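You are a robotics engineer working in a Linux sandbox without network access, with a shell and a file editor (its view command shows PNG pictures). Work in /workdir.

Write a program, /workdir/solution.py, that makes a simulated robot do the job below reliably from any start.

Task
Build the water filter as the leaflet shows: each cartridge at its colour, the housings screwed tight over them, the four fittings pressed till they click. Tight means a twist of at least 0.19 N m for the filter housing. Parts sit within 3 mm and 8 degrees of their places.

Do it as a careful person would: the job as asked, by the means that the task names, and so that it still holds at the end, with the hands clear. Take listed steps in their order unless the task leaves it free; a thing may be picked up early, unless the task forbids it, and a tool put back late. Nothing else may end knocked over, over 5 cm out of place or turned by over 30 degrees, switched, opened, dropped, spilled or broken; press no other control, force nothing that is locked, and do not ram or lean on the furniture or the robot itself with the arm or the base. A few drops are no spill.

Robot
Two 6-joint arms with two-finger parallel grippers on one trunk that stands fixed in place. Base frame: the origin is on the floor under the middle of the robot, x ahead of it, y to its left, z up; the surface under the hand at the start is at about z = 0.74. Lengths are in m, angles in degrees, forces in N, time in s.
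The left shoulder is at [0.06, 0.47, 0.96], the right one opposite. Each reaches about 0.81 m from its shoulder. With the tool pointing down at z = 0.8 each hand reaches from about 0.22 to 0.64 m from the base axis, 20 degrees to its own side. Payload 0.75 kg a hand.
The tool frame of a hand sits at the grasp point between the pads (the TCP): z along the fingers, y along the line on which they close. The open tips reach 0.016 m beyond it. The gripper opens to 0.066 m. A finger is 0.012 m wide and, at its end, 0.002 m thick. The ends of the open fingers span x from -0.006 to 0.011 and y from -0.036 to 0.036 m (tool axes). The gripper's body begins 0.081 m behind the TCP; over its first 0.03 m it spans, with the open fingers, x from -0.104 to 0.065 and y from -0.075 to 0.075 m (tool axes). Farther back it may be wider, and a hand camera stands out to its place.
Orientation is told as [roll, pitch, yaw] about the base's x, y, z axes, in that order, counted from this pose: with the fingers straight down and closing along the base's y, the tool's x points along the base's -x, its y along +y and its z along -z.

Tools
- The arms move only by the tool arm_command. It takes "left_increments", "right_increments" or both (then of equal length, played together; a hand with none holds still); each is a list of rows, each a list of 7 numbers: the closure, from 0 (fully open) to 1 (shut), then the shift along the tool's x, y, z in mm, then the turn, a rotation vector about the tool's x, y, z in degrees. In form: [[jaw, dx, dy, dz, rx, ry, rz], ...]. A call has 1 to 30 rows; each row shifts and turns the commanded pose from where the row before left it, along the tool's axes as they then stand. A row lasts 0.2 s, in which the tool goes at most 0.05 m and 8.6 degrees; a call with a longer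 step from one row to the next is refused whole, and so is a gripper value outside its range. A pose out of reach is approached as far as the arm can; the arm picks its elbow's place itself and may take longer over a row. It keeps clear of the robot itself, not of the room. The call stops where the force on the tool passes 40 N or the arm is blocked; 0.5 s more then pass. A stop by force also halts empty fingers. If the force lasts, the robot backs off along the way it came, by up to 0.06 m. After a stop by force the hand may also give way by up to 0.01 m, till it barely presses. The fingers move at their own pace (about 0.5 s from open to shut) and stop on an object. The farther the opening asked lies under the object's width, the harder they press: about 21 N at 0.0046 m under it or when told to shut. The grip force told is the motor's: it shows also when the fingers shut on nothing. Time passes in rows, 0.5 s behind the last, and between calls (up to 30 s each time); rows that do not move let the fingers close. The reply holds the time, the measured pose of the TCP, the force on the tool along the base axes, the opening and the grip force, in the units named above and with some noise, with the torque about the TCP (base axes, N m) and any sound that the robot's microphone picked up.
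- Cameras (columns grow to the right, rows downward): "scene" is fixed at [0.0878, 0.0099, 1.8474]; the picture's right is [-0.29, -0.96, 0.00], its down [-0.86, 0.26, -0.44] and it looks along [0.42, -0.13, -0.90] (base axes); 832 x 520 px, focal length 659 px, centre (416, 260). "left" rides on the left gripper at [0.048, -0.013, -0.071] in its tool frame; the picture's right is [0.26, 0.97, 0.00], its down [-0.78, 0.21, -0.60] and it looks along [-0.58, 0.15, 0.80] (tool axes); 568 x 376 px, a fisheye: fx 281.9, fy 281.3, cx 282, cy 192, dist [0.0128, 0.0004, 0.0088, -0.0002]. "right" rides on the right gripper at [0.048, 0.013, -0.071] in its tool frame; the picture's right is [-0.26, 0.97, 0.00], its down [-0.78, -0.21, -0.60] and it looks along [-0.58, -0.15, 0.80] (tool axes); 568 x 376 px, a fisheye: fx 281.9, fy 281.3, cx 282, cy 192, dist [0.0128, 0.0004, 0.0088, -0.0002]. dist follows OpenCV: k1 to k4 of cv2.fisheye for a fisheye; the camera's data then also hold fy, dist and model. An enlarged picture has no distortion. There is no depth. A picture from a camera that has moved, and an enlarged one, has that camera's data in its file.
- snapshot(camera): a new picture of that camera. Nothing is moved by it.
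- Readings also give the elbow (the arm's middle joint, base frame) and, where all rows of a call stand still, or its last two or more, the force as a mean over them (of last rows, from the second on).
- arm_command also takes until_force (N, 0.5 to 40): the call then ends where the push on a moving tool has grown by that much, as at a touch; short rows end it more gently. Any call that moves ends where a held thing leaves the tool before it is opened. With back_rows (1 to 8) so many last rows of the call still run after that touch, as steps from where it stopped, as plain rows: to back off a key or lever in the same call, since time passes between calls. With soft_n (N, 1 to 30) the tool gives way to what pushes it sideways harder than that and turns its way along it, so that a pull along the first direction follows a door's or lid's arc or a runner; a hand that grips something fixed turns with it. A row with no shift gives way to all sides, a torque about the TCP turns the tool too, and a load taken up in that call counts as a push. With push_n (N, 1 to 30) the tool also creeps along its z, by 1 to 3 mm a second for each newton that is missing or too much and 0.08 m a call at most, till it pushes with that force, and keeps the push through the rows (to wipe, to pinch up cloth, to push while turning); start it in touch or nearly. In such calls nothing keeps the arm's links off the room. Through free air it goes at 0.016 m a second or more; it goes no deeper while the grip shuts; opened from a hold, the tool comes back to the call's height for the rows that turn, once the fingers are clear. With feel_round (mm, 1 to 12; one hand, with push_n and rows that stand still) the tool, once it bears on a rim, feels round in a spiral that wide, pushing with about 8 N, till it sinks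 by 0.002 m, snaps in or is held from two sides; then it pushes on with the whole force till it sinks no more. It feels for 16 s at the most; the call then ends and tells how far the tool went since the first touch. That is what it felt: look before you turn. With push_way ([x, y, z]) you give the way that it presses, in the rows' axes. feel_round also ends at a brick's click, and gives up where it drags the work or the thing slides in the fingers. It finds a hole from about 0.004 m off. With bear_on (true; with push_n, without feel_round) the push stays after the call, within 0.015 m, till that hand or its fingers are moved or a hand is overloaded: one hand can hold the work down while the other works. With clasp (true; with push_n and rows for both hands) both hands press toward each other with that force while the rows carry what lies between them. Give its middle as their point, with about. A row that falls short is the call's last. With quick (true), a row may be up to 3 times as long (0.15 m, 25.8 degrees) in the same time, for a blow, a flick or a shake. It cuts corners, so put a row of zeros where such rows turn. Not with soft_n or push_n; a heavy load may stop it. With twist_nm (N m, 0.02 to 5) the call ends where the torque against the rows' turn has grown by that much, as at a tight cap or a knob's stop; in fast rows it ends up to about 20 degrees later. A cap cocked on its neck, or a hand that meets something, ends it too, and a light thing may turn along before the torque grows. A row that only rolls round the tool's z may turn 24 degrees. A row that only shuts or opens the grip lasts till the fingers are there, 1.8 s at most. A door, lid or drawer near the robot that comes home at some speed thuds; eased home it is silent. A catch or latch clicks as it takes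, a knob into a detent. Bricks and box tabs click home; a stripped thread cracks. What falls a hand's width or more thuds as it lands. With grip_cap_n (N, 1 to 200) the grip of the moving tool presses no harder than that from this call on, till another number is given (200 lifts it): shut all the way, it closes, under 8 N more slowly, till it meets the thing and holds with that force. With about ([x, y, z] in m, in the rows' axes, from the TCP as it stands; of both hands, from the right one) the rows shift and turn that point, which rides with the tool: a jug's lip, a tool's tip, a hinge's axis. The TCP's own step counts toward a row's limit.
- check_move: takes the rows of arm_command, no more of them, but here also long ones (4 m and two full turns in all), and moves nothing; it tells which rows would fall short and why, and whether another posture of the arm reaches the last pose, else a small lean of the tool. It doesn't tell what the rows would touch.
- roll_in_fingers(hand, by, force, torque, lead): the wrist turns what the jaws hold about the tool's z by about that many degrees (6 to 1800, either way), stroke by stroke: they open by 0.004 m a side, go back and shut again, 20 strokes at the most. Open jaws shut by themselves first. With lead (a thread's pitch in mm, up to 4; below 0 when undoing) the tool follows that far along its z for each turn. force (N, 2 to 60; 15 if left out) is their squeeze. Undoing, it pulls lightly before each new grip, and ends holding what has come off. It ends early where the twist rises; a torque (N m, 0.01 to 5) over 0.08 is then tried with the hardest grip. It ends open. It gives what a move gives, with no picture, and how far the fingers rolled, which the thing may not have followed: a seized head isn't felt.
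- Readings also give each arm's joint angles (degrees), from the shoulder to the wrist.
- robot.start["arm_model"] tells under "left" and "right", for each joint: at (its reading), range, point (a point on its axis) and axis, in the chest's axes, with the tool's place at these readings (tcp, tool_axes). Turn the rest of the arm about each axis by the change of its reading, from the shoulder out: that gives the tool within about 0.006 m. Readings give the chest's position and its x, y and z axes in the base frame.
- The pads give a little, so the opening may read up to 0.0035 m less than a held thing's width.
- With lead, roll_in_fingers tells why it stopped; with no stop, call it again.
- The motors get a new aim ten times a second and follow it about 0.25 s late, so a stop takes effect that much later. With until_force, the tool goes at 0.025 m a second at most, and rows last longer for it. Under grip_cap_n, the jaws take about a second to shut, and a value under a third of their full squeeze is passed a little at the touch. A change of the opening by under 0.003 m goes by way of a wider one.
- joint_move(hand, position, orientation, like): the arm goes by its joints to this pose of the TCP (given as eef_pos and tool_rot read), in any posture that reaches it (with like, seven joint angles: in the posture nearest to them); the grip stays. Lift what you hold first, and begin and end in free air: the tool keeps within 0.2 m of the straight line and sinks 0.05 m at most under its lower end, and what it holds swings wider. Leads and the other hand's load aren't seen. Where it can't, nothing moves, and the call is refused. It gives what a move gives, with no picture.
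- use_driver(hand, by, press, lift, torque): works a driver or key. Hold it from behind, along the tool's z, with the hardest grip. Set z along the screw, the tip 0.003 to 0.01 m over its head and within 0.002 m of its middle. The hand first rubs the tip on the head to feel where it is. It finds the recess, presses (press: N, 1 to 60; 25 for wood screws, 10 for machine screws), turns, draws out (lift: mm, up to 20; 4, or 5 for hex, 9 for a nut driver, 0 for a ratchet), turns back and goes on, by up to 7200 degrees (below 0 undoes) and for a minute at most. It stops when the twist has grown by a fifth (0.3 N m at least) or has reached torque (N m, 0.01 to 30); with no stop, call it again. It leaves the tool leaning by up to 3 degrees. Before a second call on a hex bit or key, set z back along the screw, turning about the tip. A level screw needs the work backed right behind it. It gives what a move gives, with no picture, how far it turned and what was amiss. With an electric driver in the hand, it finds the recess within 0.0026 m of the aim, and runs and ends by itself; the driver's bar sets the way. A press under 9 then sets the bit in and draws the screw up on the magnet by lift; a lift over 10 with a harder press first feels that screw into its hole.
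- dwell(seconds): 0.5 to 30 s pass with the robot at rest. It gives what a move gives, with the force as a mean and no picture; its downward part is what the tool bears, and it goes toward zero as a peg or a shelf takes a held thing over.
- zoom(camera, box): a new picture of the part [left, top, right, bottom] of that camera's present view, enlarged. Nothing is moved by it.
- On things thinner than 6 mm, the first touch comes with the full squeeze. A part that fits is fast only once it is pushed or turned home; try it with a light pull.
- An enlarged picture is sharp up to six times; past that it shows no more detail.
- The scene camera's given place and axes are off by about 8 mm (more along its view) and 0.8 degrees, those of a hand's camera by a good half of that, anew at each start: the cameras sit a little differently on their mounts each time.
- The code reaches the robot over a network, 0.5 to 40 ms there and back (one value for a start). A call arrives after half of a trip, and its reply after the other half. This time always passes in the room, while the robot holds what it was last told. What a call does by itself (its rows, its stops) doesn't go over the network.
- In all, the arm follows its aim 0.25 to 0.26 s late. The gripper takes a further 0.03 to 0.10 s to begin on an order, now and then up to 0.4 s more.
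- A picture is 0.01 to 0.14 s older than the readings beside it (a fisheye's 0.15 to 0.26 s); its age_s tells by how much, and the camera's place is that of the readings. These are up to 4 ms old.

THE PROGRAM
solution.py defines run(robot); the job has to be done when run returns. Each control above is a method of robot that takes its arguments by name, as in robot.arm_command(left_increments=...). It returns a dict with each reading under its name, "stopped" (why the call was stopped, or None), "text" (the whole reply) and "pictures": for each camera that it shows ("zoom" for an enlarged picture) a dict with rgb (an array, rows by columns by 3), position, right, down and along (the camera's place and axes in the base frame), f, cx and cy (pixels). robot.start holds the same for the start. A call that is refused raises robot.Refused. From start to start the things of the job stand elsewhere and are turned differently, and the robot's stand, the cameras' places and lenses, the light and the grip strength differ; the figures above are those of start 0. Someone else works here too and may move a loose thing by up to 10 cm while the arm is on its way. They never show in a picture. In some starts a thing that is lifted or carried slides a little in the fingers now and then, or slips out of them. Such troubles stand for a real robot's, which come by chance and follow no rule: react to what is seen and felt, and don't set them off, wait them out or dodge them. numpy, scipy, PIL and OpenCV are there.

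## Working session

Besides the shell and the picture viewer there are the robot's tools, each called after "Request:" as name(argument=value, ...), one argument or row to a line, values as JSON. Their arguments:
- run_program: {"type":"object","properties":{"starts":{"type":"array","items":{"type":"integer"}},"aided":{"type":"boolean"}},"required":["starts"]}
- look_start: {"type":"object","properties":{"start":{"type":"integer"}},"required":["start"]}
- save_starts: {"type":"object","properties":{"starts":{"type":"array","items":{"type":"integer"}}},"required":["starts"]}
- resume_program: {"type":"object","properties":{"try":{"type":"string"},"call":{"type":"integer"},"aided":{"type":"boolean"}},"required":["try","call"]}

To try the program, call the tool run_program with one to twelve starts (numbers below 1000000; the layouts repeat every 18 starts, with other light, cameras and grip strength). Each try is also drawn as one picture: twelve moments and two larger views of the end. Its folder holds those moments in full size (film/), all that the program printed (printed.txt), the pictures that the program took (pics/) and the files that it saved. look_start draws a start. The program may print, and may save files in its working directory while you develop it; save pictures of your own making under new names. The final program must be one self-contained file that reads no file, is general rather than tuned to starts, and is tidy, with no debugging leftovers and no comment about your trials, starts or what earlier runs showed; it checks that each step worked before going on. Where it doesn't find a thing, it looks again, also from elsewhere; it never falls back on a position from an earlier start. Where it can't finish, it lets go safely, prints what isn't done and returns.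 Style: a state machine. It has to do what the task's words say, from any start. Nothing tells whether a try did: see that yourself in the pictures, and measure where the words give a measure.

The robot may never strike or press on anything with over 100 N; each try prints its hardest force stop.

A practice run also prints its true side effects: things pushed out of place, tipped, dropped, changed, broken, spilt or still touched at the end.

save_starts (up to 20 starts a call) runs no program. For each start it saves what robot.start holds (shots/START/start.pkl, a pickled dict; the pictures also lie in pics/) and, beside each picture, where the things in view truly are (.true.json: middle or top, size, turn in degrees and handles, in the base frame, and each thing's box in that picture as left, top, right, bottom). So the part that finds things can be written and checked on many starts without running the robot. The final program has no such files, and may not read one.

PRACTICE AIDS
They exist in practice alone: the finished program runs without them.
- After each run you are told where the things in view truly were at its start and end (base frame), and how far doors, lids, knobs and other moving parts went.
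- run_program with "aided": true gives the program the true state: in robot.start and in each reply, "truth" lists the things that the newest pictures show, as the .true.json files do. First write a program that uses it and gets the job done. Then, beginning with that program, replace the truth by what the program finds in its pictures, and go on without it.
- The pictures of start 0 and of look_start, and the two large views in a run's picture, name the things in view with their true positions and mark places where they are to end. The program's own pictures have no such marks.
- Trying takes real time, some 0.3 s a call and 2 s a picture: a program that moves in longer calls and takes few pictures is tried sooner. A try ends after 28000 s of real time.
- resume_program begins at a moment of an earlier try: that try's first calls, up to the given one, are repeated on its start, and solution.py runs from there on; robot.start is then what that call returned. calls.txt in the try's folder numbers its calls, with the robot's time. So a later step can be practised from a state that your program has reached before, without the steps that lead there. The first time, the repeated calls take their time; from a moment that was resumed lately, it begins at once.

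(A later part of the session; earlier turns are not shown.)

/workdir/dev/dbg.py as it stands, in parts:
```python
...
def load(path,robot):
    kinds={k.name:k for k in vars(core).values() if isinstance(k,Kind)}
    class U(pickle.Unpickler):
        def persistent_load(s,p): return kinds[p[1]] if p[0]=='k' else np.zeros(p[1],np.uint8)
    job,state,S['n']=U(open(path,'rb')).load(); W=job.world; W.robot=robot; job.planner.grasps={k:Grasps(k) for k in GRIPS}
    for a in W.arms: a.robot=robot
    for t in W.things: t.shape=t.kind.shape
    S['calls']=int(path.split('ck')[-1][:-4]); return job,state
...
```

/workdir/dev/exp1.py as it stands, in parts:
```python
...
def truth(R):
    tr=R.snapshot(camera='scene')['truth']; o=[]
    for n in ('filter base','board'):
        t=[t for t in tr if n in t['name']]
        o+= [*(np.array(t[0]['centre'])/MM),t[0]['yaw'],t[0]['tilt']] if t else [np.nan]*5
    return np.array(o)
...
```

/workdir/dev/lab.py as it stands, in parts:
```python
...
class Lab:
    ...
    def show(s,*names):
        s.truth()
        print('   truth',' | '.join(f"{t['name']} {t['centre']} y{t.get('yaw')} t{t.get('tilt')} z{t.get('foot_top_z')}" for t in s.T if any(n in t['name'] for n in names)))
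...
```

Request:
run_program(
  starts=[10,16,11,2,3,9,14,1],
  aided=true,
)

```text
start 10: the program ran to its end; ended at 861 s after 667 calls; force stops 0; side effects: none; picture: runs/020_start10/film.png
truly, at the start (base frame, m): filter base middle [0.475, -0.17, 0.778], turned -90.0 degrees; sediment cartridge middle [0.453, 0.022, 0.795], turned 92.0 degrees; carbon cartridge middle [0.543, 0.089, 0.795], turned -58.0 degrees; fine cartridge middle [0.645, -0.032, 0.786], turned 11.0 degrees; filter housing middle [0.412, -0.342, 0.804], turned 1.0 degrees; filter housing middle [0.48, -0.45, 0.804], turned -90.0 degrees; filter housing middle [0.647, -0.353, 0.795], turned -4.0 degrees; vent stopper middle [0.317, -0.048, 0.763], turned 176.0 degrees; tap knob middle [0.25, -0.122, 0.754], turned -17.0 degrees; inlet elbow middle [0.418, 0.075, 0.757], turned -88.0 degrees; spout middle [0.306, -0.302, 0.759], turned 150.0 degrees; water filter parts board middle [0.43, -0.17, 0.752], turned -90.0 degrees; red long-sleeved top middle [0.5, 0.248, 0.768], its own corners (two of the hem, then the upper outer ends) [[0.513, 0.164, 0.744], [0.469, 0.173, 0.741], [0.427, 0.252, 0.755], [0.498, 0.308, 0.755]], the middle of its top edge [0.419, 0.269, 0.753], 15% lying open; folded teal t-shirt middle [0.373, -0.608, 0.771], turned -89.0 degrees; folded teal t-shirt middle [0.366, -0.603, 0.75], turned -91.0 degrees; yellow t-shirt middle [0.593, -0.595, 0.769], its own corners (two of the hem, then the upper outer ends) [[0.642, -0.615, 0.742], [0.576, -0.61, 0.741], [0.508, -0.615, 0.741], [0.659, -0.557, 0.741]], the middle of its top edge [0.539, -0.58, 0.762], 20% lying open
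truly, at the end (base frame, m): filter base middle [0.463, -0.179, 0.778], turned -89.0 degrees; sediment cartridge middle [0.486, -0.093, 0.838], turned 78.0 degrees; carbon cartridge middle [0.487, -0.178, 0.838], turned -132.0 degrees; fine cartridge middle [0.488, -0.264, 0.838], turned 87.0 degrees; filter housing middle [0.488, -0.265, 0.839], turned 1.0 degrees; filter housing middle [0.487, -0.179, 0.839], turned -58.0 degrees; filter housing middle [0.487, -0.093, 0.839], turned 12.0 degrees; vent stopper middle [0.425, -0.136, 0.785], turned 116.0 degrees; tap knob middle [0.428, -0.222, 0.793], turned 128.0 degrees; inlet elbow middle [0.424, -0.067, 0.79], turned -90.0 degrees; spout middle [0.405, -0.283, 0.825], turned -91.0 degrees; folded teal t-shirt middle [0.373, -0.608, 0.771], turned -89.0 degrees; folded teal t-shirt middle [0.366, -0.603, 0.75], turned -91.0 degrees
[667] The filter is built.
[667] END t861 real 2606 cpu 97 xxxxxxxxxx setbacks 1

start 16: the program ran to its end; ended at 842 s after 657 calls; force stops 0; side effects: none; picture: runs/020_start16/film.png
truly, at the start (base frame, m): filter base middle [0.377, -0.227, 0.778], turned 12.0 degrees; sediment cartridge middle [0.374, -0.062, 0.795], turned -23.0 degrees; carbon cartridge middle [0.482, 0.069, 0.795], turned -165.0 degrees; fine cartridge middle [0.545, -0.046, 0.795], turned -45.0 degrees; filter housing middle [0.396, -0.392, 0.804], turned -54.0 degrees; filter housing middle [0.48, -0.45, 0.804], turned -90.0 degrees; filter housing middle [0.576, -0.379, 0.804], turned -32.0 degrees; vent stopper middle [0.438, -0.013, 0.763], turned -135.0 degrees; tap knob middle [0.66, -0.214, 0.749], turned -26.0 degrees; inlet elbow middle [0.586, 0.039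, 0.757], turned 134.0 degrees; spout middle [0.312, -0.365, 0.763], turned 94.0 degrees; folded teal t-shirt middle [0.373, -0.608, 0.771], turned -89.0 degrees; red long-sleeved top middle [0.5, 0.248, 0.768], its own corners (two of the hem, then the upper outer ends) [[0.513, 0.164, 0.744], [0.469, 0.173, 0.741], [0.427, 0.252, 0.755], [0.498, 0.308, 0.755]], the middle of its top edge [0.419, 0.269, 0.753], 15% lying open; folded teal t-shirt middle [0.366, -0.603, 0.75], turned -91.0 degrees
truly, at the end (base frame, m): filter base middle [0.377, -0.224, 0.778], turned 11.0 degrees; sediment cartridge middle [0.287, -0.217, 0.838], turned -26.0 degrees; carbon cartridge middle [0.372, -0.2, 0.838], turned 52.0 degrees; fine cartridge middle [0.456, -0.183, 0.838], turned -48.0 degrees; filter housing middle [0.456, -0.183, 0.839], turned -44.0 degrees; filter housing middle [0.288, -0.218, 0.839], turned -52.0 degrees; filter housing middle [0.372, -0.2, 0.839], turned -5.0 degrees; vent stopper middle [0.342, -0.27, 0.785], turned -79.0 degrees; tap knob middle [0.426, -0.251, 0.793], turned 89.0 degrees; inlet elbow middle [0.274, -0.284, 0.79], turned 12.0 degrees; spout middle [0.49, -0.262, 0.825], turned 11.0 degrees; folded teal t-shirt middle [0.373, -0.608, 0.771], turned -89.0 degrees; folded teal t-shirt middle [0.366, -0.603, 0.75], turned -91.0 degrees
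[657] The filter is built.
[657] END t842 real 2320 cpu 123 xxxxxxxxxx setbacks 7

start 11: the program ran to its end; ended at 1171 s after 878 calls; force stops 0; side effects: none; picture: runs/020_start11/film.png
truly, at the start (base frame, m): filter base middle [0.44, -0.178, 0.778], turned -3.0 degrees; sediment cartridge middle [0.458, 0.072, 0.795], turned 104.0 degrees; carbon cartridge middle [0.576, 0.115, 0.795], turned 23.0 degrees; fine cartridge middle [0.683, 0.11, 0.786], turned -96.0 degrees; filter housing middle [0.499, -0.32, 0.804], turned 106.0 degrees; filter housing middle [0.53, -0.4, 0.804], turned -90.0 degrees; filter housing middle [0.71, -0.32, 0.767], turned -91.0 degrees; vent stopper middle [0.402, -0.017, 0.763], turned 3.0 degrees; tap knob middle [0.293, -0.308, 0.749], turned 107.0 degrees; inlet elbow middle [0.333, -0.034, 0.757], turned -55.0 degrees; spout middle [0.627, -0.194, 0.753], turned -145.0 degrees; folded teal t-shirt middle [0.423, -0.558, 0.771], turned -89.0 degrees; folded teal t-shirt middle [0.417, -0.552, 0.75], turned -91.0 degrees; water filter parts board middle [0.48, -0.12, 0.752], turned -90.0 degrees; red long-sleeved top middle [0.55, 0.298, 0.768], its own corners (two of the hem, then the upper outer ends) [[0.563, 0.214, 0.744], [0.519, 0.223, 0.741], [0.477, 0.302, 0.755], [0.548, 0.358, 0.755]], the middle of its top edge [0.469, 0.319, 0.753], 15% lying open; yellow t-shirt middle [0.644, -0.545, 0.769], its own corners (two of the hem, then the upper outer ends) [[0.692, -0.565, 0.742], [0.626, -0.559, 0.741], [0.558, -0.565, 0.741], [0.709, -0.507, 0.741]], the middle of its top edge [0.589, -0.53, 0.762], 20% lying open
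truly, at the end (base frame, m): filter base middle [0.44, -0.178, 0.778], turned -3.0 degrees; sediment cartridge middle [0.355, -0.149, 0.838], turned 96.0 degrees; carbon cartridge middle [0.441, -0.155, 0.838], turned -69.0 degrees; fine cartridge middle [0.527, -0.159, 0.838], turned -100.0 degrees; filter housing middle [0.527, -0.159, 0.839], turned 106.0 degrees; filter housing middle [0.441, -0.154, 0.839], turned -82.0 degrees; filter housing middle [0.355, -0.15, 0.839], turned 160.0 degrees; vent stopper middle [0.395, -0.214, 0.785], turned 44.0 degrees; tap knob middle [0.481, -0.217, 0.793], turned 43.0 degrees; inlet elbow middle [0.326, -0.21, 0.79], turned -2.0 degrees; spout middle [0.47, -0.359, 0.759], turned 138.0 degrees
[878] Not done: spout.
[878] END t1171 real 3455 cpu 198 xxxxxxxxx. setbacks 11

start 2: the program ran to its end; ended at 113 s after 77 calls; force stops 0; side effects: none; picture: runs/020_start2/film.png
truly, at the start (base frame, m): filter base middle [0.595, -0.221, 0.777], turned -29.0 degrees; sediment cartridge middle [0.467, 0.021, 0.795], turned 73.0 degrees; carbon cartridge middle [0.559, 0.057, 0.795], turned 145.0 degrees; fine cartridge middle [0.644, 0.011, 0.795], turned -66.0 degrees; filter housing middle [0.493, -0.4, 0.804], turned -155.0 degrees; filter housing middle [0.53, -0.5, 0.804], turned -90.0 degrees; filter housing middle [0.645, -0.398, 0.804], turned -37.0 degrees; vent stopper middle [0.302, -0.297, 0.754], turned -177.0 degrees; tap knob middle [0.287, -0.108, 0.749], turned -80.0 degrees; inlet elbow middle [0.298, 0.117, 0.748], turned -101.0 degrees; spout middle [0.352, -0.15, 0.759], turned -48.0 degrees; red long-sleeved top middle [0.55, 0.198, 0.768], its own corners (two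 of the hem, then the upper outer ends) [[0.563, 0.114, 0.744], [0.519, 0.123, 0.741], [0.477, 0.202, 0.755], [0.548, 0.258, 0.755]], the middle of its top edge [0.469, 0.219, 0.753], 15% lying open; water filter parts board middle [0.48, -0.22, 0.752], turned -90.0 degrees; folded teal t-shirt middle [0.423, -0.658, 0.771], turned -89.0 degrees; folded teal t-shirt middle [0.417, -0.652, 0.75], turned -91.0 degrees
truly, at the end (base frame, m): filter base middle [0.595, -0.221, 0.777], turned -29.0 degrees; sediment cartridge middle [0.467, 0.021, 0.795], turned 73.0 degrees; carbon cartridge middle [0.559, 0.057, 0.795], turned 145.0 degrees; fine cartridge middle [0.644, 0.011, 0.795], turned -66.0 degrees; filter housing middle [0.493, -0.4, 0.804], turned -155.0 degrees; filter housing middle [0.53, -0.5, 0.804], turned -90.0 degrees; filter housing middle [0.645, -0.398, 0.804], turned -37.0 degrees; vent stopper middle [0.302, -0.297, 0.754], turned -177.0 degrees; tap knob middle [0.287, -0.108, 0.749], turned -80.0 degrees; inlet elbow middle [0.298, 0.117, 0.748], turned -101.0 degrees; spout middle [0.365, -0.444, 0.807], turned -29.0 degrees; water filter parts board middle [0.48, -0.22, 0.752], turned -90.0 degrees; folded teal t-shirt middle [0.417, -0.652, 0.75], turned -91.0 degrees; folded teal t-shirt middle [0.423, -0.658, 0.771], turned -89.0 degrees; yellow t-shirt middle [0.644, -0.645, 0.769], its own corners (two of the hem, then the upper outer ends) [[0.692, -0.665, 0.742], [0.626, -0.659, 0.741], [0.558, -0.665, 0.741], [0.709, -0.607, 0.741]], the middle of its top edge [0.589, -0.63, 0.762], 20% lying open
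[77] Not done: sediment cartridge, carbon cartridge, fine cartridge, housing, housing, housing, vent stopper, tap knob, inlet elbow, spout.
[77] END t85 real 360 cpu 66 .......... setbacks 24

start 3: the program ran to its end; ended at 1359 s after 814 calls; force stops 0; side effects: wf inlet on the floor; picture: runs/020_start3/film.png
truly, at the start (base frame, m): filter base middle [0.593, -0.02, 0.777], turned -24.0 degrees; sediment cartridge middle [0.424, 0.171, 0.795], turned -77.0 degrees; carbon cartridge middle [0.549, 0.201, 0.795], turned -70.0 degrees; fine cartridge middle [0.626, 0.185, 0.795], turned -81.0 degrees; filter housing middle [0.47, -0.27, 0.804], turned -90.0 degrees; filter housing middle [0.53, -0.35, 0.804], turned -90.0 degrees; filter housing middle [0.638, -0.186, 0.804], turned -116.0 degrees; vent stopper middle [0.29, -0.075, 0.754], turned -67.0 degrees; tap knob middle [0.342, -0.07, 0.758], turned -157.0 degrees; inlet elbow middle [0.301, -0.143, 0.753], turned 173.0 degrees; spout middle [0.547, -0.279, 0.759], turned 21.0 degrees; folded teal t-shirt middle [0.423, -0.508, 0.771], turned -89.0 degrees; folded teal t-shirt middle [0.417, -0.502, 0.75], turned -91.0 degrees; water filter parts board middle [0.48, -0.07, 0.752], turned -90.0 degrees; yellow t-shirt middle [0.644, -0.495, 0.769], its own corners (two of the hem, then the upper outer ends) [[0.692, -0.515, 0.742], [0.626, -0.509, 0.741], [0.558, -0.515, 0.741], [0.709, -0.457, 0.741]], the middle of its top edge [0.589, -0.48, 0.762], 20% lying open; red long-sleeved top middle [0.55, 0.348, 0.768], its own corners (two of the hem, then the upper outer ends) [[0.563, 0.264, 0.744], [0.519, 0.273, 0.741], [0.477, 0.352, 0.755], [0.548, 0.408, 0.755]],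 the middle of its top edge [0.469, 0.369, 0.753], 15% lying open
truly, at the end (base frame, m): filter base middle [0.553, -0.037, 0.777], turned -35.0 degrees; sediment cartridge middle [0.498, 0.033, 0.838], turned -71.0 degrees; carbon cartridge middle [0.569, -0.017, 0.836], turned -123.0 degrees; fine cartridge middle [0.638, -0.067, 0.834], turned -69.0 degrees; filter housing middle [0.638, -0.067, 0.835], turned 52.0 degrees; filter housing middle [0.498, 0.032, 0.839], turned 71.0 degrees; filter housing middle [0.568, -0.017, 0.837], turned -74.0 degrees; vent stopper middle [0.139, -0.074, 0.06], turned -140.0 degrees; tap knob middle [0.303, -0.066, 0.758], turned -159.0 degrees; inlet elbow middle [0.392, -0.276, 0.008], turned 169.0 degrees; spout middle [0.501, -0.282, 0.759], turned 19.0 degrees
[814] Not done: vent stopper, tap knob, inlet elbow, spout.
[814] END t1359 real 4036 cpu 169 xxxxxx.... setbacks 17

start 9: the program ran to its end; ended at 928 s after 586 calls; force stops 0; side effects: none; picture: runs/020_start9/film.png
truly, at the start (base frame, m): filter base middle [0.591, -0.086, 0.776], turned 176.0 degrees; sediment cartridge middle [0.377, 0.034, 0.795], turned -51.0 degrees; carbon cartridge middle [0.523, 0.12, 0.795], turned -174.0 degrees; fine cartridge middle [0.579, 0.041, 0.795], turned -179.0 degrees; filter housing middle [0.487, -0.261, 0.804], turned -42.0 degrees; filter housing middle [0.515, -0.397, 0.804], turned -90.0 degrees; filter housing middle [0.616, -0.273, 0.804], turned 122.0 degrees; vent stopper middle [0.474, 0.166, 0.763], turned 111.0 degrees; tap knob middle [0.585, -0.393, 0.758], turned 36.0 degrees; inlet elbow middle [0.39, -0.079, 0.757], turned 124.0 degrees; spout middle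 [0.366, -0.388, 0.759], turned 44.0 degrees; water filter parts board middle [0.465, -0.117, 0.752], turned -90.0 degrees; folded teal t-shirt middle [0.423, -0.558, 0.771], turned -89.0 degrees; folded teal t-shirt middle [0.417, -0.552, 0.75], turned -91.0 degrees; yellow t-shirt middle [0.644, -0.545, 0.769], its own corners (two of the hem, then the upper outer ends) [[0.692, -0.565, 0.742], [0.626, -0.559, 0.741], [0.558, -0.565, 0.741], [0.709, -0.507, 0.741]], the middle of its top edge [0.589, -0.53, 0.762], 20% lying open
truly, at the end (base frame, m): filter base middle [0.548, -0.09, 0.777], turned 156.0 degrees; sediment cartridge middle [0.618, -0.146, 0.835], turned -87.0 degrees; carbon cartridge middle [0.54, -0.111, 0.837], turned -142.0 degrees; fine cartridge middle [0.461, -0.076, 0.838], turned 139.0 degrees; filter housing middle [0.54, -0.112, 0.837], turned -38.0 degrees; filter housing middle [0.461, -0.077, 0.839], turned -57.0 degrees; filter housing middle [0.618, -0.146, 0.836], turned 124.0 degrees; vent stopper middle [0.474, 0.18, 0.763], turned 107.0 degrees; tap knob middle [0.555, -0.384, 0.758], turned 32.0 degrees; inlet elbow middle [0.32, 0.043, 0.757], turned -61.0 degrees; spout middle [0.336, -0.367, 0.759], turned 41.0 degrees
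[586] Not done: vent stopper, tap knob, inlet elbow, spout.
[586] END t928 real 2829 cpu 117 xxxxxx.... setbacks 17

start 14: the program ran to its end; ended at 1289 s after 959 calls; force stops 2, the hardest at 40 N; side effects: none; picture: runs/020_start14/film.png
truly, at the start (base frame, m): filter base middle [0.575, -0.07, 0.778], turned -90.0 degrees; sediment cartridge middle [0.5, 0.099, 0.795], turned -20.0 degrees; carbon cartridge middle [0.537, 0.217, 0.795], turned 118.0 degrees; fine cartridge middle [0.685, 0.166, 0.795], turned -144.0 degrees; filter housing middle [0.503, -0.325, 0.804], turned -112.0 degrees; filter housing middle [0.639, -0.346, 0.804], turned -69.0 degrees; filter housing middle [0.694, -0.22, 0.804], turned 87.0 degrees; vent stopper middle [0.46, -0.134, 0.763], turned 17.0 degrees; tap knob middle [0.336, -0.085, 0.749], turned -95.0 degrees; inlet elbow middle [0.388, 0.059, 0.757], turned -9.0 degrees; spout middle [0.4, -0.057, 0.759], turned 91.0 degrees; water filter parts board middle [0.53, -0.07, 0.752], turned -90.0 degrees; red long-sleeved top middle [0.6, 0.348, 0.768], its own corners (two of the hem, then the upper outer ends) [[0.613, 0.264, 0.744], [0.569, 0.273, 0.741], [0.527, 0.352, 0.755], [0.598, 0.408, 0.755]], the middle of its top edge [0.519, 0.369, 0.753], 15% lying open
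truly, at the end (base frame, m): filter base middle [0.574, -0.078, 0.778], turned -92.0 degrees; sediment cartridge middle [0.601, 0.007, 0.838], turned -50.0 degrees; carbon cartridge middle [0.598, -0.079, 0.838], turned 155.0 degrees; fine cartridge middle [0.595, -0.165, 0.838], turned 126.0 degrees; filter housing middle [0.601, 0.007, 0.843], turned 170.0 degrees; filter housing middle [0.598, -0.079, 0.839], turned -39.0 degrees; filter housing middle [0.595, -0.165, 0.842], turned 46.0 degrees; vent stopper middle [0.42, -0.279, 0.766], turned -11.0 degrees; tap knob middle [0.336, -0.085, 0.749], turned -95.0 degrees; inlet elbow middle [0.386, 0.055, 0.757], turned -10.0 degrees; spout middle [0.396, -0.06, 0.759], turned 88.0 degrees
[959] Not done: vent stopper, tap knob, inlet elbow, spout.
[959] END t1289 real 3717 cpu 155 xxxxxx.... setbacks 22

start 1: the program ran to its end; ended at 303 s after 166 calls; force stops 0; side effects: none; picture: runs/020_start1/film.png
truly, at the start (base frame, m): filter base middle [0.417, -0.167, 0.778], turned -93.0 degrees; sediment cartridge middle [0.466, 0.047, 0.795], turned 127.0 degrees; carbon cartridge middle [0.536, 0.116, 0.795], turned 166.0 degrees; fine cartridge middle [0.682, 0.093, 0.795], turned 148.0 degrees; filter housing middle [0.5, -0.399, 0.804], turned -31.0 degrees; filter housing middle [0.58, -0.45, 0.804], turned -90.0 degrees; filter housing middle [0.775, -0.301, 0.767], turned -87.0 degrees; vent stopper middle [0.426, 0.123, 0.763], turned 48.0 degrees; tap knob middle [0.335, -0.368, 0.749], turned 53.0 degrees; inlet elbow middle [0.58, 0.043, 0.757], turned 29.0 degrees; spout middle [0.513, -0.173, 0.759], turned -90.0 degrees; water filter parts board middle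 [0.53, -0.17, 0.752], turned -90.0 degrees; folded teal t-shirt middle [0.473, -0.608, 0.771], turned -89.0 degrees; folded teal t-shirt middle [0.467, -0.602, 0.75], turned -91.0 degrees; red long-sleeved top middle [0.6, 0.248, 0.768], its own corners (two of the hem, then the upper outer ends) [[0.613, 0.164, 0.744], [0.569, 0.173, 0.741], [0.527, 0.252, 0.755], [0.598, 0.308, 0.755]], the middle of its top edge [0.519, 0.269, 0.753], 15% lying open
truly, at the end (base frame, m): filter base middle [0.417, -0.167, 0.778], turned -93.0 degrees; sediment cartridge middle [0.446, -0.082, 0.838], turned 110.0 degrees; carbon cartridge middle [0.441, -0.168, 0.838], turned -92.0 degrees; fine cartridge middle [0.682, 0.093, 0.795], turned 148.0 degrees; filter housing middle [0.5, -0.399, 0.804], turned -30.0 degrees; filter housing middle [0.58, -0.45, 0.804], turned -90.0 degrees; filter housing middle [0.775, -0.301, 0.767], turned -87.0 degrees; vent stopper middle [0.426, 0.123, 0.763], turned 48.0 degrees; tap knob middle [0.335, -0.368, 0.749], turned 53.0 degrees; inlet elbow middle [0.58, 0.043, 0.757], turned 29.0 degrees; spout middle [0.608, -0.275, 0.759], turned -71.0 degrees
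[166] Not done: fine cartridge, housing, housing, housing, vent stopper, tap knob, inlet elbow, spout.
[166] END t303 real 671 cpu 57 xx........ setbacks 14
```

```bash
cd /workdir
cat > dev/show.sh <<'E'
# usage: show.sh RUN START [from call] [to call] [pattern]
awk -v a=${3:-0} -v b=${4:-99999} '{n=substr($1,2)+0; if(n>=a&&n<=b)print}' /workdir/runs/$1_start$2/log.txt | grep -E "${5:-PICK|Setback|MOVE_|SET_DOWN|SEARCH|seated|stroke|END|heard: (pop|thud|crack)|Traceback}" | sed 's/  */ /g' | cut -c1-${W:-130}
E
for n in 10 16 2 1; do echo "== $n"; sh dev/show.sh 020 $n | head -50; done
```

```text
== 10
[34 t49] PICK sediment cartridge right w39 24>24 filter base c0.0
[59 t80] seated sediment cartridge True [-87.6 25.5 9. ] tilt 1.0 yaw 75.0
[60 t80] PICK fine cartridge right w39 51>50 filter base c0.8
[83 t108] seated fine cartridge True [84.2 24.5 9.8] tilt 1.1 yaw 164.7
[84 t108] PICK carbon cartridge right w39 52>51 filter base c0.8
[105 t135] seated carbon cartridge True [ 0.3 24.4 10.3] tilt 0.6 yaw 14.9
[106 t135] PICK housing right w54 24>24 filter base c0.0
[129 t165] seated housing True [-85.4 23.3 8.6] tilt 0.1 yaw 120.0
[130 t165] stroke ('right', 14, 160)
[195 t288] PICK housing right w54 0>0 filter base c0.0
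[217 t316] seated housing True [ 0.1 23. 9.9] tilt 0.3 yaw 120.2
[218 t316] stroke ('right', 0, 320)
[309 t417] PICK housing right w54 12>12 filter base c0.0
[335 t448] seated housing True [86.3 22.9 9.3] tilt 0.6 yaw 89.8
[336 t448] stroke ('right', 0, 320)
[434 t553] PICK vent stopper right w16 12>11 filter base c0.1
[458 t583] seated vent stopper True [-43.2 -39.7 -9.4] tilt 1.9 yaw 30.0
[459 t583] PICK tap knob right w26 5>34 filter base c0.4
[482 t616] seated tap knob True [ 43.6 -36.5 1.1] tilt 1.2 yaw 150.3
[483 t616] PICK inlet elbow left w34 26>64 board c3.2
[519 t672] PICK inlet elbow left w18 33>34 filter base c0.3
[589 t747] Setback: the inlet elbow does not go in.
[601 t761] seated inlet elbow True [-103.4 -37.6 -11.9] tilt 0.7 yaw 179.7
[602 t761] PICK spout right w25 53>43 board c4.4
[643 t824] PICK spout right w25 41>34 filter base c1.2
[666 t856] seated spout True [104.6 -36.5 -12.6] tilt 1.3 yaw -91.7
[667 t861] END t861 real 2606 cpu 97 xxxxxxxxxx setbacks 1
== 16
[34 t44] PICK sediment cartridge right w39 11>12 filter base c0.0
[56 t70] seated sediment cartridge True [-88.3 24.9 10.2] tilt 1.9 yaw -15.0
[57 t70] PICK fine cartridge right w39 24>24 filter base c0.0
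[81 t98] seated fine cartridge True [85. 23.4 10.9] tilt 0.9 yaw -15.2
[82 t98] PICK carbon cartridge right w39 33>34 filter base c0.2
[105 t127] seated carbon cartridge True [-0.5 24.2 10.6] tilt 0.6 yaw -149.8
[106 t127] PICK housing right w54 0>0 filter base c0.0
[131 t160] seated housing True [84.9 23.9 10.5] tilt 0.6 yaw 15.1
[132 t160] stroke ('right', 0, 320)
[192 t231] PICK housing right w54 12>12 filter base c0.0
[219 t264] seated housing True [-2. 24. 13.4] tilt 1.2 yaw 15.1
[219 t264] Setback: the housing does not sit in its place.
[220 t264] PICK housing right w54 12>13 filter base c0.0
[245 t292] seated housing True [ 0.5 23.6 11.7] tilt 0.9 yaw 15.0
[246 t292] stroke ('right', 0, 320)
[297 t356] PICK housing right w54 24>24 filter base c0.0
[307 t370] Setback: the arm was stopped on its way.
[307 t370] Setback: the housing slipped out of the fingers.
[316 t375] PICK housing right w54 24>24 filter base c0.0
[327 t391] Setback: the arm was stopped on its way.
[327 t391] Setback: the housing slipped out of the fingers.
[336 t396] PICK housing right w54 24>24 filter base c0.0
[360 t428] seated housing True [-85.7 25.4 10.9] tilt 1.8 yaw 15.7
[361 t428] stroke ('right', 0, 315)
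[413 t493] PICK vent stopper right w16 12>12 filter base c0.1
[437 t522] seated vent stopper True [-42.5 -37.2 -12.2] tilt 1.3 yaw 44.9
[438 t522] PICK tap knob right w26 34>34 filter base c0.3
[460 t552] seated tap knob True [ 42.9 -37. 1.7] tilt 0.4 yaw 105.1
[461 t552] PICK inlet elbow left w39 35>40 table c7.1
[483 t591] Setback: the fingers missed the inlet elbow.
[484 t591] PICK inlet elbow left w39 35>40 table c8.6
[502 t613] PICK inlet elbow left w34 26>64 board c3.3
[527 t650] PICK inlet elbow right w34 15>17 filter base c0.4
[551 t690] Setback: the inlet elbow slipped out of the fingers.
[560 t697] PICK inlet elbow right w34 39>38 table c5.0
[576 t724] PICK inlet elbow right w34 42>49 filter base c1.2
[597 t753] seated inlet elbow True [-103.6 -37.6 -12.7] tilt 0.3 yaw 179.8
[598 t753] PICK spout right w25 45>51 board c3.6
[623 t793] PICK spout right w25 36>34 filter base c0.3
[656 t835] seated spout True [103.9 -38.2 -10.9] tilt 0.4 yaw -91.0
[657 t842] END t842 real 2320 cpu 123 xxxxxxxxxx setbacks 7
== 2
[32 t48] PICK spout right w25 52>51 board c3.5
[56 t85] MOVE_BASE ('right', [-0.1, 0.0, 0.0])
[56 t85] Setback: no free way for the arm.
[57 t85] MOVE_BASE ('right', [-0.1, 0.0, 0.0])
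[57 t85] Setback: no free way for the arm.
[58 t85] MOVE_BASE ('right', [-0.1, 0.0, 0.0])
[58 t85] Setback: no free way for the arm.
[59 t85] MOVE_BASE ('right', [-0.1, 0.0, 0.0])
[59 t85] Setback: no free way for the arm.
[60 t85] MOVE_BASE ('right', [-0.1, 0.0, 0.0])
[60 t85] Setback: no free way for the arm.
[61 t85] MOVE_BASE ('right', [-0.1, 0.0, 0.0])
[61 t85] Setback: no free way for the arm.
[62 t85] MOVE_BASE ('right', [-0.1, 0.0, 0.0])
[62 t85] Setback: no free way for the arm.
[64 t85] PICK sediment cartridge right w39 25>23 filter base c0.0
[64 t85] Setback: no free way for the arm.
[65 t85] PICK sediment cartridge right w39 25>23 filter base c0.0
[65 t85] Setback: no free way for the arm.
[66 t85] PICK sediment cartridge right w39 25>23 filter base c0.0
[66 t85] Setback: no free way for the arm.
[67 t85] PICK sediment cartridge right w39 25>23 filter base c0.0
[67 t85] Setback: no free way for the arm.
[68 t85] PICK sediment cartridge right w39 25>23 filter base c0.0
[68 t85] Setback: no free way for the arm.
[69 t85] PICK sediment cartridge right w39 25>23 filter base c0.0
[69 t85] Setback: no free way for the arm.
[70 t85] PICK sediment cartridge right w39 25>23 filter base c0.0
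[70 t85] Setback: no free way for the arm.
[71 t85] PICK sediment cartridge right w39 25>23 filter base c0.0
[71 t85] Setback: no free way for the arm.
[72 t85] PICK sediment cartridge right w39 25>23 filter base c0.0
[72 t85] Setback: no free way for the arm.
[73 t85] PICK sediment cartridge right w39 25>23 filter base c0.0
[73 t85] Setback: no free way for the arm.
[74 t85] PICK sediment cartridge right w39 25>23 filter base c0.0
[74 t85] Setback: no free way for the arm.
[75 t85] PICK sediment cartridge right w39 25>23 filter base c0.0
[75 t85] Setback: no free way for the arm.
[76 t85] PICK sediment cartridge right w39 25>23 filter base c0.0
[76 t85] Setback: no free way for the arm.
[77 t85] PICK sediment cartridge right w39 25>23 filter base c0.0
[77 t85] Setback: no free way for the arm.
[77 t85] Setback: no free way for the arm.
[77 t85] Setback: no free way for the arm.
[77 t85] Setback: no free way for the arm.
[77 t85] END t85 real 360 cpu 66 .......... setbacks 24
== 1
[29 t40] PICK spout right w9 5>6 table c14.4
[48 t70] PICK sediment cartridge right w39 23>25 filter base c0.0
[74 t102] seated sediment cartridge True [-86. 23.4 11.1] tilt 0.4 yaw 75.0
[75 t102] PICK carbon cartridge right w39 51>51 filter base c1.1
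[99 t134] seated carbon cartridge True [ 0.5 25.1 10.6] tilt 1.0 yaw -165.1
[113 t165] Setback: no way to take the fine cartridge.
[117 t176] Setback: no way to take the fine cartridge.
[121 t186] Setback: no way to take the fine cartridge.
[125 t196] Setback: no way to take the fine cartridge.
[129 t206] Setback: no way to take the fine cartridge.
[133 t216] Setback: no way to take the fine cartridge.
[137 t226] Setback: no way to take the fine cartridge.
[141 t237] Setback: no way to take the fine cartridge.
[145 t247] Setback: no way to take the fine cartridge.
[149 t256] Setback: no way to take the fine cartridge.
[153 t267] Setback: no way to take the fine cartridge.
[157 t277] Setback: no way to take the fine cartridge.
[161 t287] Setback: no way to take the fine cartridge.
[165 t297] Setback: no way to take the fine cartridge.
[166 t303] END t303 real 671 cpu 57 xx........ setbacks 14
```

```bash
cd /workdir; for n in 3 9 14; do echo "== $n"; sh dev/show.sh 020 $n 0 140 "PICK|Setback|MOVE_|drag err|see.* board|grip|survey" | sed 's/car(.*yaw/yaw/' | head -34; done
```

```text
== 3
[8 t13] see#1 board True sup 0.88 n 604 st 0.9 [-4.7 0.1 -1.2] [ 0.5 0.5 -0.2]
[20 t13] survey boa(483,-79,749;0) bas(595,-29,782;0) lea(867,-89,868;0) car(628,176,795;0) car(551,192,795;0) car(426,162,795;1) 
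[29 t53] MOVE_BASE ('right', [-0.1, -0.025, 0.0])
[34 t62] grip 0 gap 0.0126 21.6 F [-6.5, -5.9, 5.1]
[35 t64] drag err [-0.5 -0. -8.7] F [ 8.8 7.4 -13.4] gap 0.0126
[36 t65] drag err [-0.6 -0.2 -8.5] F [ 10.7 10.6 -15.3] gap 0.0126
[37 t66] drag err [-0.8 -0.4 -8.6] F [ 8.9 8.8 -17. ] gap 0.0126
[38 t68] drag err [ 8.1 -9.5 -8.7] F [ 19.9 7.6 -16. ] gap 0.0126
[39 t68] see#20 board True sup 0.94 n 435 st 0.5 [-0. 0. -0.4] [-0. 0.1 -0. ]
[40 t69] drag err [ 7.9 -8.4 -8.5] F [ 23.5 11.7 -18. ] gap 0.0126
[41 t69] see#21 board True sup 0.92 n 338 st 2.4 [-19.1 -0.7 0.2] [ 0. 0. -0.6]
[42 t71] drag err [0.1 0.5 1.4] F [-5.2 -5.2 -4.3] gap 0.0126
[44 t73] grip 0.0266 gap 0.0263 0.1 F [-3.1, -2.3, 2.1]
[51 t84] see#22 board True sup 0.87 n 450 st 0.5 [-4.3 -5. -0.1] [ 0. 0.1 -0.8]
[52 t84] survey boa(462,-74,749;0) bas(567,-32,782;0) lea(867,-85,868;0) car(629,181,795;0) car(551,197,795;0) car(426,168,795;1) 
[53 t84] MOVE_BASE ('right', [-0.15, -0.1, 0.0])
[59 t105] grip 0 gap 0.0125 22.1 F [-8.3, -9.6, 3.4]
[60 t106] drag err [-1. -0.6 -8.9] F [ 8.3 7. -9.8] gap 0.0125
[61 t108] drag err [-1.5 -1.1 -8.1] F [ 6.3 5.4 -13.7] gap 0.0125
[62 t109] drag err [-1.3 -0.7 -7.6] F [ 2.6 4.6 -13.8] gap 0.0125
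[63 t110] drag err [ 3.1 -0.1 -8.8] F [ 22.4 17.3 -15.3] gap 0.0125
[64 t110] see#26 board True sup 0.91 n 337 st 2.0 [-14.4 -5.2 -0.1] [ 0. 0. -1.6]
[65 t112] drag err [-0.3 -0.4 1. ] F [ 1.7 0.8 -4.3] gap 0.0125
[67 t115] grip 0.0266 gap 0.0267 0.1 F [-1.2, -1.0, 0.3]
[74 t125] see#27 board True sup 0.87 n 456 st 0.5 [-4.2 3.9 -0.1] [0. 0. 1.]
[74 t125] survey boa(448,-80,749;0) bas(553,-42,781;0) lea(867,-86,868;0) car(629,181,795;0) car(552,197,795;0) car(427,168,795;1)
[76 t125] PICK sediment cartridge left w39 24>24 filter base c0.1
[95 t170] grip 0 gap 0.0374 22.2 F [-0.4, 0.2, 0.1]
[108 t184] grip 0.0528 gap 0.0533 0.0 F [-0.5, 0.0, 1.5]
[111 t186] PICK carbon cartridge left w39 34>33 filter base c0.6
[118 t199] grip 0 gap 0.0375 22.3 F [-1.9, 0.7, 6.5]
[132 t214] grip 0.0528 gap 0.0525 0.1 F [-5.5, 5.5, 0.6]
[135 t216] PICK fine cartridge left w39 24>24 table c2.4
== 9
[8 t14] see#1 board True sup 0.89 n 680 st 1.6 [5.8 7.5 9.3] [-1. 0.4 -0.2]
[22 t14] survey boa(463,-106,749;0) bas(588,-76,782;0) lea(862,-107,872;1) car(577,52,795;0) car(521,131,795;0) car?(0,0,46;0) hou
[31 t53] PICK inlet elbow right w34 5>2 table c6.5
[37 t67] grip 0 gap 0.0331 32.8 F [0.5, -0.1, 9.4]
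[45 t80] grip 0.048 gap 0.0481 0.1 F [-3.3, -4.8, 1.9]
[55 t91] survey boa(466,-110,749;0) bas(590,-79,783;1) lea(865,-106,872;1) car(578,48,795;0) car(522,127,795;0) car(309,110,776;88
[56 t91] MOVE_BASE ('right', [-0.1, 0.0, 0.0])
[62 t108] grip 0 gap 0.0123 33.0 F [-8.9, -9.0, 3.9]
[63 t109] drag err [-0.8 -1.2 -9.9] F [ 17.8 15.2 -11.3] gap 0.0123
[64 t110] drag err [ -1.2 -1.6 -10. ] F [ 14.2 12.9 -13.6] gap 0.0123
[65 t112] drag err [-1.1 -1.5 -9.9] F [ 12.5 11.5 -15.5] gap 0.0123
[66 t113] drag err [ 8.2 -10.3 -10.1] F [ 27.9 16.3 -14.7] gap 0.0123
[67 t113] see#27 board True sup 0.95 n 323 st 2.0 [ 1.1 15.2 -0.4] [-0.1 0.1 -1.7]
[68 t114] drag err [0.4 0.9 0.1] F [ 3.9 3.5 -11.8] gap 0.0122
[70 t116] grip 0.0266 gap 0.0264 0.0 F [-7.2, -7.3, 3.9]
[77 t127] see#28 board True sup 0.90 n 615 st 0.7 [ 0. 3.7 -0.5] [-0. 0.1 -1.3]
[77 t127] survey boa(466,-95,749;0) bas(585,-71,782;0) lea(865,-107,872;1) car(579,48,795;0) car(522,127,795;0) car(310,110,776;88
[78 t127] MOVE_BASE ('right', [-0.125, -0.025, 0.0])
[86 t148] grip 0.0266 gap 0.0264 0.0 F [-9.0, -5.4, 10.8]
[87 t150] Setback: the fingers missed the spigot.
[88 t150] MOVE_BASE ('right', [-0.125, -0.025, 0.0])
[95 t157] grip 0.0266 gap 0.0264 0.1 F [0.2, -1.6, 14.3]
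[96 t159] Setback: the fingers missed the spigot.
[97 t159] MOVE_BASE ('right', [-0.125, -0.025, 0.0])
[104 t167] grip 0 gap 0.0121 33.1 F [-2.9, -3.6, 10.8]
[105 t169] drag err [-1. -0.9 -9.7] F [ 11.6 8.4 -11.7] gap 0.0124
[106 t170] drag err [-1.4 -1.1 -9.1] F [ 7.3 5.3 -13.7] gap 0.0124
[107 t172] drag err [-1.4 -1. -8.8] F [ 9.6 7.6 -16.1] gap 0.0124
[108 t173] drag err [ 8.3 -10.8 -9.7] F [ 20.2 8.2 -14.4] gap 0.0125
[109 t173] see#33 board True sup 0.93 n 339 st 0.4 [ 0.4 0.2 -0.3] [-0.1 0.1 0. ]
[110 t174] drag err [ 5.8 -4. -9.3] F [ 18.7 11. -15. ] gap 0.012
[111 t174] see#34 board True sup 0.92 n 341 st 0.2 [-0.1 0. -0.2] [-0. 0. -0.]
[112 t176] drag err [18.5 12.4 38.6] F [-6.3 -4.9 1.3] gap 0.0
[113 t177] drag err [ 3.4 3.1 12.2] F [-5.4 -4.8 3.5] gap 0.0
== 14
[8 t14] see#1 board True sup 0.89 n 560 st 1.7 [ 2.1 -1.7 9.7] [0.2 1.1 0.4]
[21 t14] survey boa(528,-71,749;0) bas(573,-71,783;0) lea(909,41,872;1) car(682,166,795;1) car(533,216,795;1) car(497,99,795;2) ho
[31 t53] PICK vent stopper right w16 12>12 board c2.1
[38 t65] grip 0 gap 0.0142 33.3 F [-2.4, -2.2, 1.4]
[42 t68] see#23 board True sup 0.93 n 94 st 1.9 [ 1.4 -1.5 -0.7] [ 0.2 0. -0.1]
[44 t70] see#25 board True sup 0.95 n 88 st 1.3 [ 0.5 0.5 -0.1] [ 0.1 0.1 -0. ]
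[46 t72] see#27 board True sup 0.95 n 73 st 0.6 [-0.2 0.1 -0. ] [0. 0.1 0. ]
[52 t80] grip 0.0304 gap 0.0305 0.1 F [1.3, 0.7, 0.5]
[55 t82] PICK spout right w25 42>51 board c6.6
[63 t96] grip 0 gap 0.0233 33.6 F [5.3, 3.4, -0.2]
[67 t102] see#33 board True sup 0.97 n 218 st 1.9 [-1.9 1. -0.6] [0.3 0.2 0.1]
[69 t104] see#35 board True sup 0.97 n 219 st 1.2 [-0.2 0.3 0.2] [ 0.1 0. -0.1]
[71 t106] see#37 board True sup 0.98 n 242 st 0.5 [-0.1 0. 0.1] [0. 0. 0.]
[76 t112] see#39 board True sup 0.98 n 229 st 0.3 [-0.1 -0.1 0. ] [ 0. 0. -0.1]
[78 t113] see#41 board True sup 0.98 n 215 st 0.7 [ 0.5 -0. -0. ] [ 0. -0. 0.]
[80 t115] see#43 board True sup 0.98 n 247 st 0.6 [-0.3 -0. 0.1] [0. 0. 0.]
[85 t121] see#45 board True sup 0.98 n 240 st 0.5 [-0.3 -0.2 -0. ] [ 0. 0. -0.]
[87 t122] see#47 board True sup 0.98 n 222 st 0.6 [0.3 0.1 0. ] [ 0. -0. -0.1]
[89 t124] see#49 board True sup 0.95 n 236 st 0.5 [ 0.2 0.2 -0. ] [ 0. -0. 0.1]
[91 t126] see#51 board True sup 0.98 n 250 st 0.6 [-0.1 0.3 0.1] [0. 0. 0.]
[95 t130] see#53 board True sup 0.97 n 233 st 0.9 [-0. -0.6 0. ] [-0. -0. -0.]
[97 t132] see#55 board True sup 0.95 n 233 st 1.1 [0.4 0.3 0.2] [ 0. -0.1 -0. ]
[99 t134] see#57 board True sup 0.98 n 250 st 1.0 [-0.6 0. 0.1] [-0. 0. 0.1]
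[104 t139] see#59 board True sup 0.96 n 249 st 1.3 [ 0. -0.9 -0.1] [-0.1 0. -0.1]
[104 t139] Setback: the spout can't be put there as it is held.
[104 t139] Setback: the spout can't be put there as it is held.
[109 t149] grip 0.0389 gap 0.038 0.0 F [3.8, 1.9, 8.7]
[112 t151] PICK spout right w25 39>58 board c6.7
[120 t168] grip 0 gap 0.0235 32.5 F [-2.8, -2.0, 2.5]
[124 t176] see#66 board True sup 0.85 n 204 st 1.7 [-0.4 1.1 -0.9] [0. 0.1 0.3]
[126 t177] see#68 board True sup 0.87 n 205 st 0.5 [ 0.3 0.1 -0.1] [0. 0.1 0. ]
[128 t179] see#70 board True sup 0.92 n 216 st 1.0 [0.4 0.4 0.1] [0.1 0. 0.1]
[133 t184] see#72 board True sup 0.85 n 192 st 1.4 [-0.2 -0.5 -0.4] [-0.1 0.1 0.1]
[135 t186] see#74 board True sup 0.88 n 186 st 0.5 [ 0.3 -0. -0.2] [ 0. 0. -0.]
```

```bash
cd /workdir; for d in runs/019_start*; do echo == $d; cat $d/printed.txt | cut -c1-220 | head -14; done; cat runs/010*/printed.txt | cut -c1-200 | head -30
```

```text
== runs/019_start14
grasp lean 34 [-0. 24. 14.] way [-9.3 -3.6  0. ] grip 0.1
gap 0.0124 32.9
 drag 16:20
free [-15.  -5.   0.   0.   0.  nan  nan  nan  nan  nan]
hold [445.6  77.4 770.3] 1.2 lean 12
press [-1.4, 0.9, 0.9] [ 0.6 -1.6  0.3]
 drag 14:20 29:18 42:19 64:20 84:17
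held [-75. -33.   0.  -3.   0. -71. -29.   0.  -2.   0.] B [ 0.6 -1.6  0.3]
 drag 13:13 30:14 45:14
held+lift [-39. -14.   0. -11.   0.   0.   0.   0.   0.   0.] B [ 0.6 -1.6  0.3]
real 270 sim 178.8
== runs/019_start3
grasp lean 43 [ 0. 24. 14.] way [-9.2 -4.   0. ] grip 0.0
gap 0.0127 21.5
 drag 11:20 39:23
free [-35. -15.   0.  -4.   0.  nan  nan  nan  nan  nan]
hold [336.1   9.3 769.8] 0.8 lean 0
press [1.0, -2.2, 0.8] [-0.7 -1.3  0.1]
 drag 13:23 45:26 80:22
held [-74. -23.   0.  12.   0. -60. -25.   0.   6.   0.] B [-0.7 -1.3  0.1]
 drag 10:19 27:25 28:25 28:20 28:17 29:18 29:17 29:16 29:16 29:20 29:20 29:17 29:18 29:16
held+lift [ 22.  -3.  11.   5.  11. -14.  -6.   0.  -1.   0.] B [-0.7 -1.3  0.1]
real 336 sim 199.6
== runs/019_start7
grasp lean 34 [ 0. 24. 14.] way [-9.4 -3.5  0. ] grip 0.1
gap 0.0125 19.8
 drag 13:18
free [-12.  -9.   0.  -7.   0.  nan  nan  nan  nan  nan]
hold [337.  -47.6 768.8] 0.8 lean 12
press [-0.5, 1.0, -0.3] [-1.3 -1.3  0.1]
 drag 15:21 37:21 57:20 82:17
held [-76. -33.   0.  -1.   0. -73. -29.   0.  -1.   0.] B [-1.3 -1.3  0.1]
 drag 12:14 38:15 58:17
held+lift [-48. -25.   0.  11.   0. -29.  -6.   0.  -2.   0.] B [-1.3 -1.3  0.1]
real 258 sim 170.4
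== runs/019_start9
grasp lean 24 [ 0. 24. 14.] way [-9.5 -3.2  0. ] grip 0.1
gap 0.0123 33.3
 drag 15:17
free [-10. -10.   1.  -6.   0.  nan  nan  nan  nan  nan]
hold [327.8 -63.2 770. ] 0.9 lean 12
press [0.3, -0.6, 1.4] [1.9 0.2 0.4]
 drag 15:16 42:15 69:16 100:20
held [-87. -30.   0. -16.   0. -66.  -7.   0.  -2.   0.] B [1.9 0.2 0.4]
 drag 10:21 33:26 83:-3
held+lift [-35. -30.   0.  -4.   0. -37. -18.   0.  -6.   0.] B [1.9 0.2 0.4]
real 268 sim 180.9
   see fingers sup 0.96 n 311 strain 1.9 [0.06 4.41 0.82] [ 0.23 -0.21 -0.1 ]
  go t2.5 err [-1.82 -2.59 -2.8 ] [-0.5   0.49 -0.08] F [1.3, -0.4, 3.1] gap 0.0658 0.1  
   see base sup 0.87 n 704 strain 3.3 [5.65 2.24 3.53] [-1.63 -3.01  1.04]
  go t7.0 err [-0.26  0.26 -1.88] [ 0.03 -0.07  0.22] F [6.0, 3.6, -0.3] gap 0.0658 0.1  
   see base sup 0.85 n 629 strain 1.5 [-0.87 -0.14 -0.2 ] [-0.4  -0.01 -0.04]
  go t14.6 err [ 0.56  0.61 -2.07] [-0.24 -0.02 -0.14] F [-3.9, -5.7, 0.5] gap 0.0658 0.2  
   see base sup 0.84 n 576 strain 2.2 [-0.2   2.17  1.54] [ 0.23 -0.08  0.03]
errors [-1.66  0.16  0.11  4.3   0.73 -2.21] [ 2.06 -2.55 -0.45]
  go t17.9 err [ 0.24  1.54 -2.98] [-0.29  0.08 -0.23] F [-6.4, -8.0, -0.7] gap 0.0658 0.1  
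   see base sup 0.85 n 628 strain 1.9 [-0.24 -1.08 -0.75] [-0.21  0.04  0.13]
saved cal0 at t [0.0, 17.9]
  line t19.4 err [ 0.87  0.56 -3.07] [-0.29  0.32  0.22] F [1.3, 2.4, 1.6] gap 0.0658 0.0  
  line t20.5 err [-0.69 -2.15 -3.92] [-0.51  0.52  0.3 ] F [1.7, 1.5, 12.9] gap 0.0658 0.1  
  settled t23.2 err [ 0.5  -0.44 -1.55] [-0.11  0.15 -0.21] F [-7.1, -9.4, 5.7] gap 0.0658 0.1  
  shut t24.6 err [ 0.38  0.39 -1.44] [-0.26  0.32 -0.18] F [-7.2, -9.0, 4.5] gap 0.0478 20.8  
saved grip0 at t [0.0, 24.6]
  pull 3 t25.8 err [ 0.47  0.32 -1.22] [-0.29  0.42 -0.27] F [-5.5, -7.5, -14.4] gap 0.0478 20.7  
       [-4.94, -6.43, -13.39] [0.26, -0.14, 0.07] [ 0.   -2.17 -0.75  0.2   0.15 -0.  ] [-0.03  0.04 -0.13  0.06  0.17  0.03]
  pull 6 t26.9 err [ 0.39  0.83 -0.91] [-0.2   0.45 -0.27] F [-1.9, -4.3, -18.5] gap 0.0478 20.8  
       [-2.79, -4.12, -16.87] [0.23, 0.01, 0.1] [ 0.   -3.28 -1.06  0.27  0.17 -0.  ] [-0.02  0.04 -0.19  0.16  0.19 -0.01]
  pull 9 t28.0 err [1.15 2.32 0.41] [ 0.15  0.36 -0.36] F [-1.4, -3.0, -20.7] gap 0.0476 21.1  
       [-1.02, -1.81, -19.76] [0.34, -0.1, 0.0] [ 0.   -4.4  -1.36  0.3   0.2  -0.  ] [-0.04  0.01 -0.42  0.33  0.12 -0.  ]
  pull 12 t29.1 err [2.11 4.24 3.32] [ 0.51  0.26 -0.23] F [1.9, 1.8, -21.9] gap 0.0476 20.9  
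       [0.91, 0.54, -21.5] [0.27, -0.05, 0.03] [ 0.   -5.52 -1.66  0.34  0.22 -0.01] [-0.04 -0.08 -0.85  0.52  0.31 -0.21]
   see base sup 0.78 n 504 strain 3.0 [1.27 4.35 3.11] [ 2.45  0.56 -0.15]
  pull 15 t30.6 err [2.28 4.76 3.39] [ 0.64  0.19 -0.23] F [5.2, 5.6, -22.5] gap 0.0476 20.9  
       [5.78, 6.45, -22.69] [0.27, -0.04, 0.06] [ 0.   -6.63 -1.96  0.37  0.25 -0.01] [-0.02 -0.06 -0.93  0.56  0.23 -0.21]
  pull 18 t31.6 err [3.73 6.66 6.18] [ 0.9   0.08 -0.3 ] F [2.7, 3.8, -6.4] gap 0.0478 20.9 stopped in row 3 (right hand): the arm was blocked; the commanded pose is now the measured one 
       [6.44, 7.98, -23.25] [-0.14, -0.02, -0.03] [ 0.   -7.75 -2.27  0.4   0.27 -0.01] [-0.03 -0.03 -1.57  0.65  0.58 -0.19]
```

```bash
cd /workdir; python3 - <<'E'
import json
for n in range(18):
    t=json.load(open(f'/workdir/shots/{n}/pics/000_scene.true.json'))['things']
    b=[o for o in t if 'filter base' in o['name']]; bo=[o for o in t if 'board' in o['name']]
    print(n,[ (o['centre'],o['yaw'],o['tilt'],o['foot_top_z']) for o in b],[(o['centre'][:2]) for o in bo])
E
```

```text
0 [([0.417, -0.107, 0.778], 19.0, 0, [0.749, 0.808])] [[0.48, -0.12]]
1 [([0.417, -0.167, 0.778], -93.0, 0, [0.749, 0.808])] [[0.53, -0.17]]
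2 [([0.595, -0.221, 0.777], -29.0, 1, [0.744, 0.81])] [[0.48, -0.22]]
3 [([0.593, -0.02, 0.777], -24.0, 1, [0.744, 0.809])] [[0.48, -0.07]]
4 [([0.399, -0.216, 0.778], -164.0, 0, [0.749, 0.808])] [[0.43, -0.17]]
5 [([0.488, -0.068, 0.778], 169.0, 0, [0.749, 0.808])] [[0.53, -0.07]]
6 [([0.536, -0.116, 0.777], -171.0, 1, [0.745, 0.809])] [[0.43, -0.17]]
7 [([0.595, -0.083, 0.777], -20.0, 1, [0.744, 0.809])] [[0.48, -0.07]]
8 [([0.525, -0.12, 0.778], -90.0, 0, [0.749, 0.808])] [[0.48, -0.12]]
9 [([0.591, -0.086, 0.776], 176.0, 1, [0.744, 0.809])] [[0.465, -0.117]]
10 [([0.475, -0.17, 0.778], -90.0, 0, [0.749, 0.808])] [[0.43, -0.17]]
11 [([0.44, -0.178, 0.778], -3.0, 0, [0.749, 0.808])] [[0.48, -0.12]]
12 [([0.447, -0.155, 0.778], 15.0, 0, [0.749, 0.808])] [[0.48, -0.12]]
13 [([0.531, -0.057, 0.778], 173.0, 0, [0.749, 0.808])] [[0.48, -0.12]]
14 [([0.575, -0.07, 0.778], -90.0, 0, [0.749, 0.808])] [[0.53, -0.07]]
15 [([0.493, -0.122, 0.777], -2.0, 1, [0.745, 0.808])] [[0.422, -0.169]]
16 [([0.377, -0.227, 0.778], 12.0, 0, [0.749, 0.808])] []
17 [([0.525, -0.07, 0.778], -90.0, 0, [0.749, 0.808])] [[0.48, -0.07]]
```

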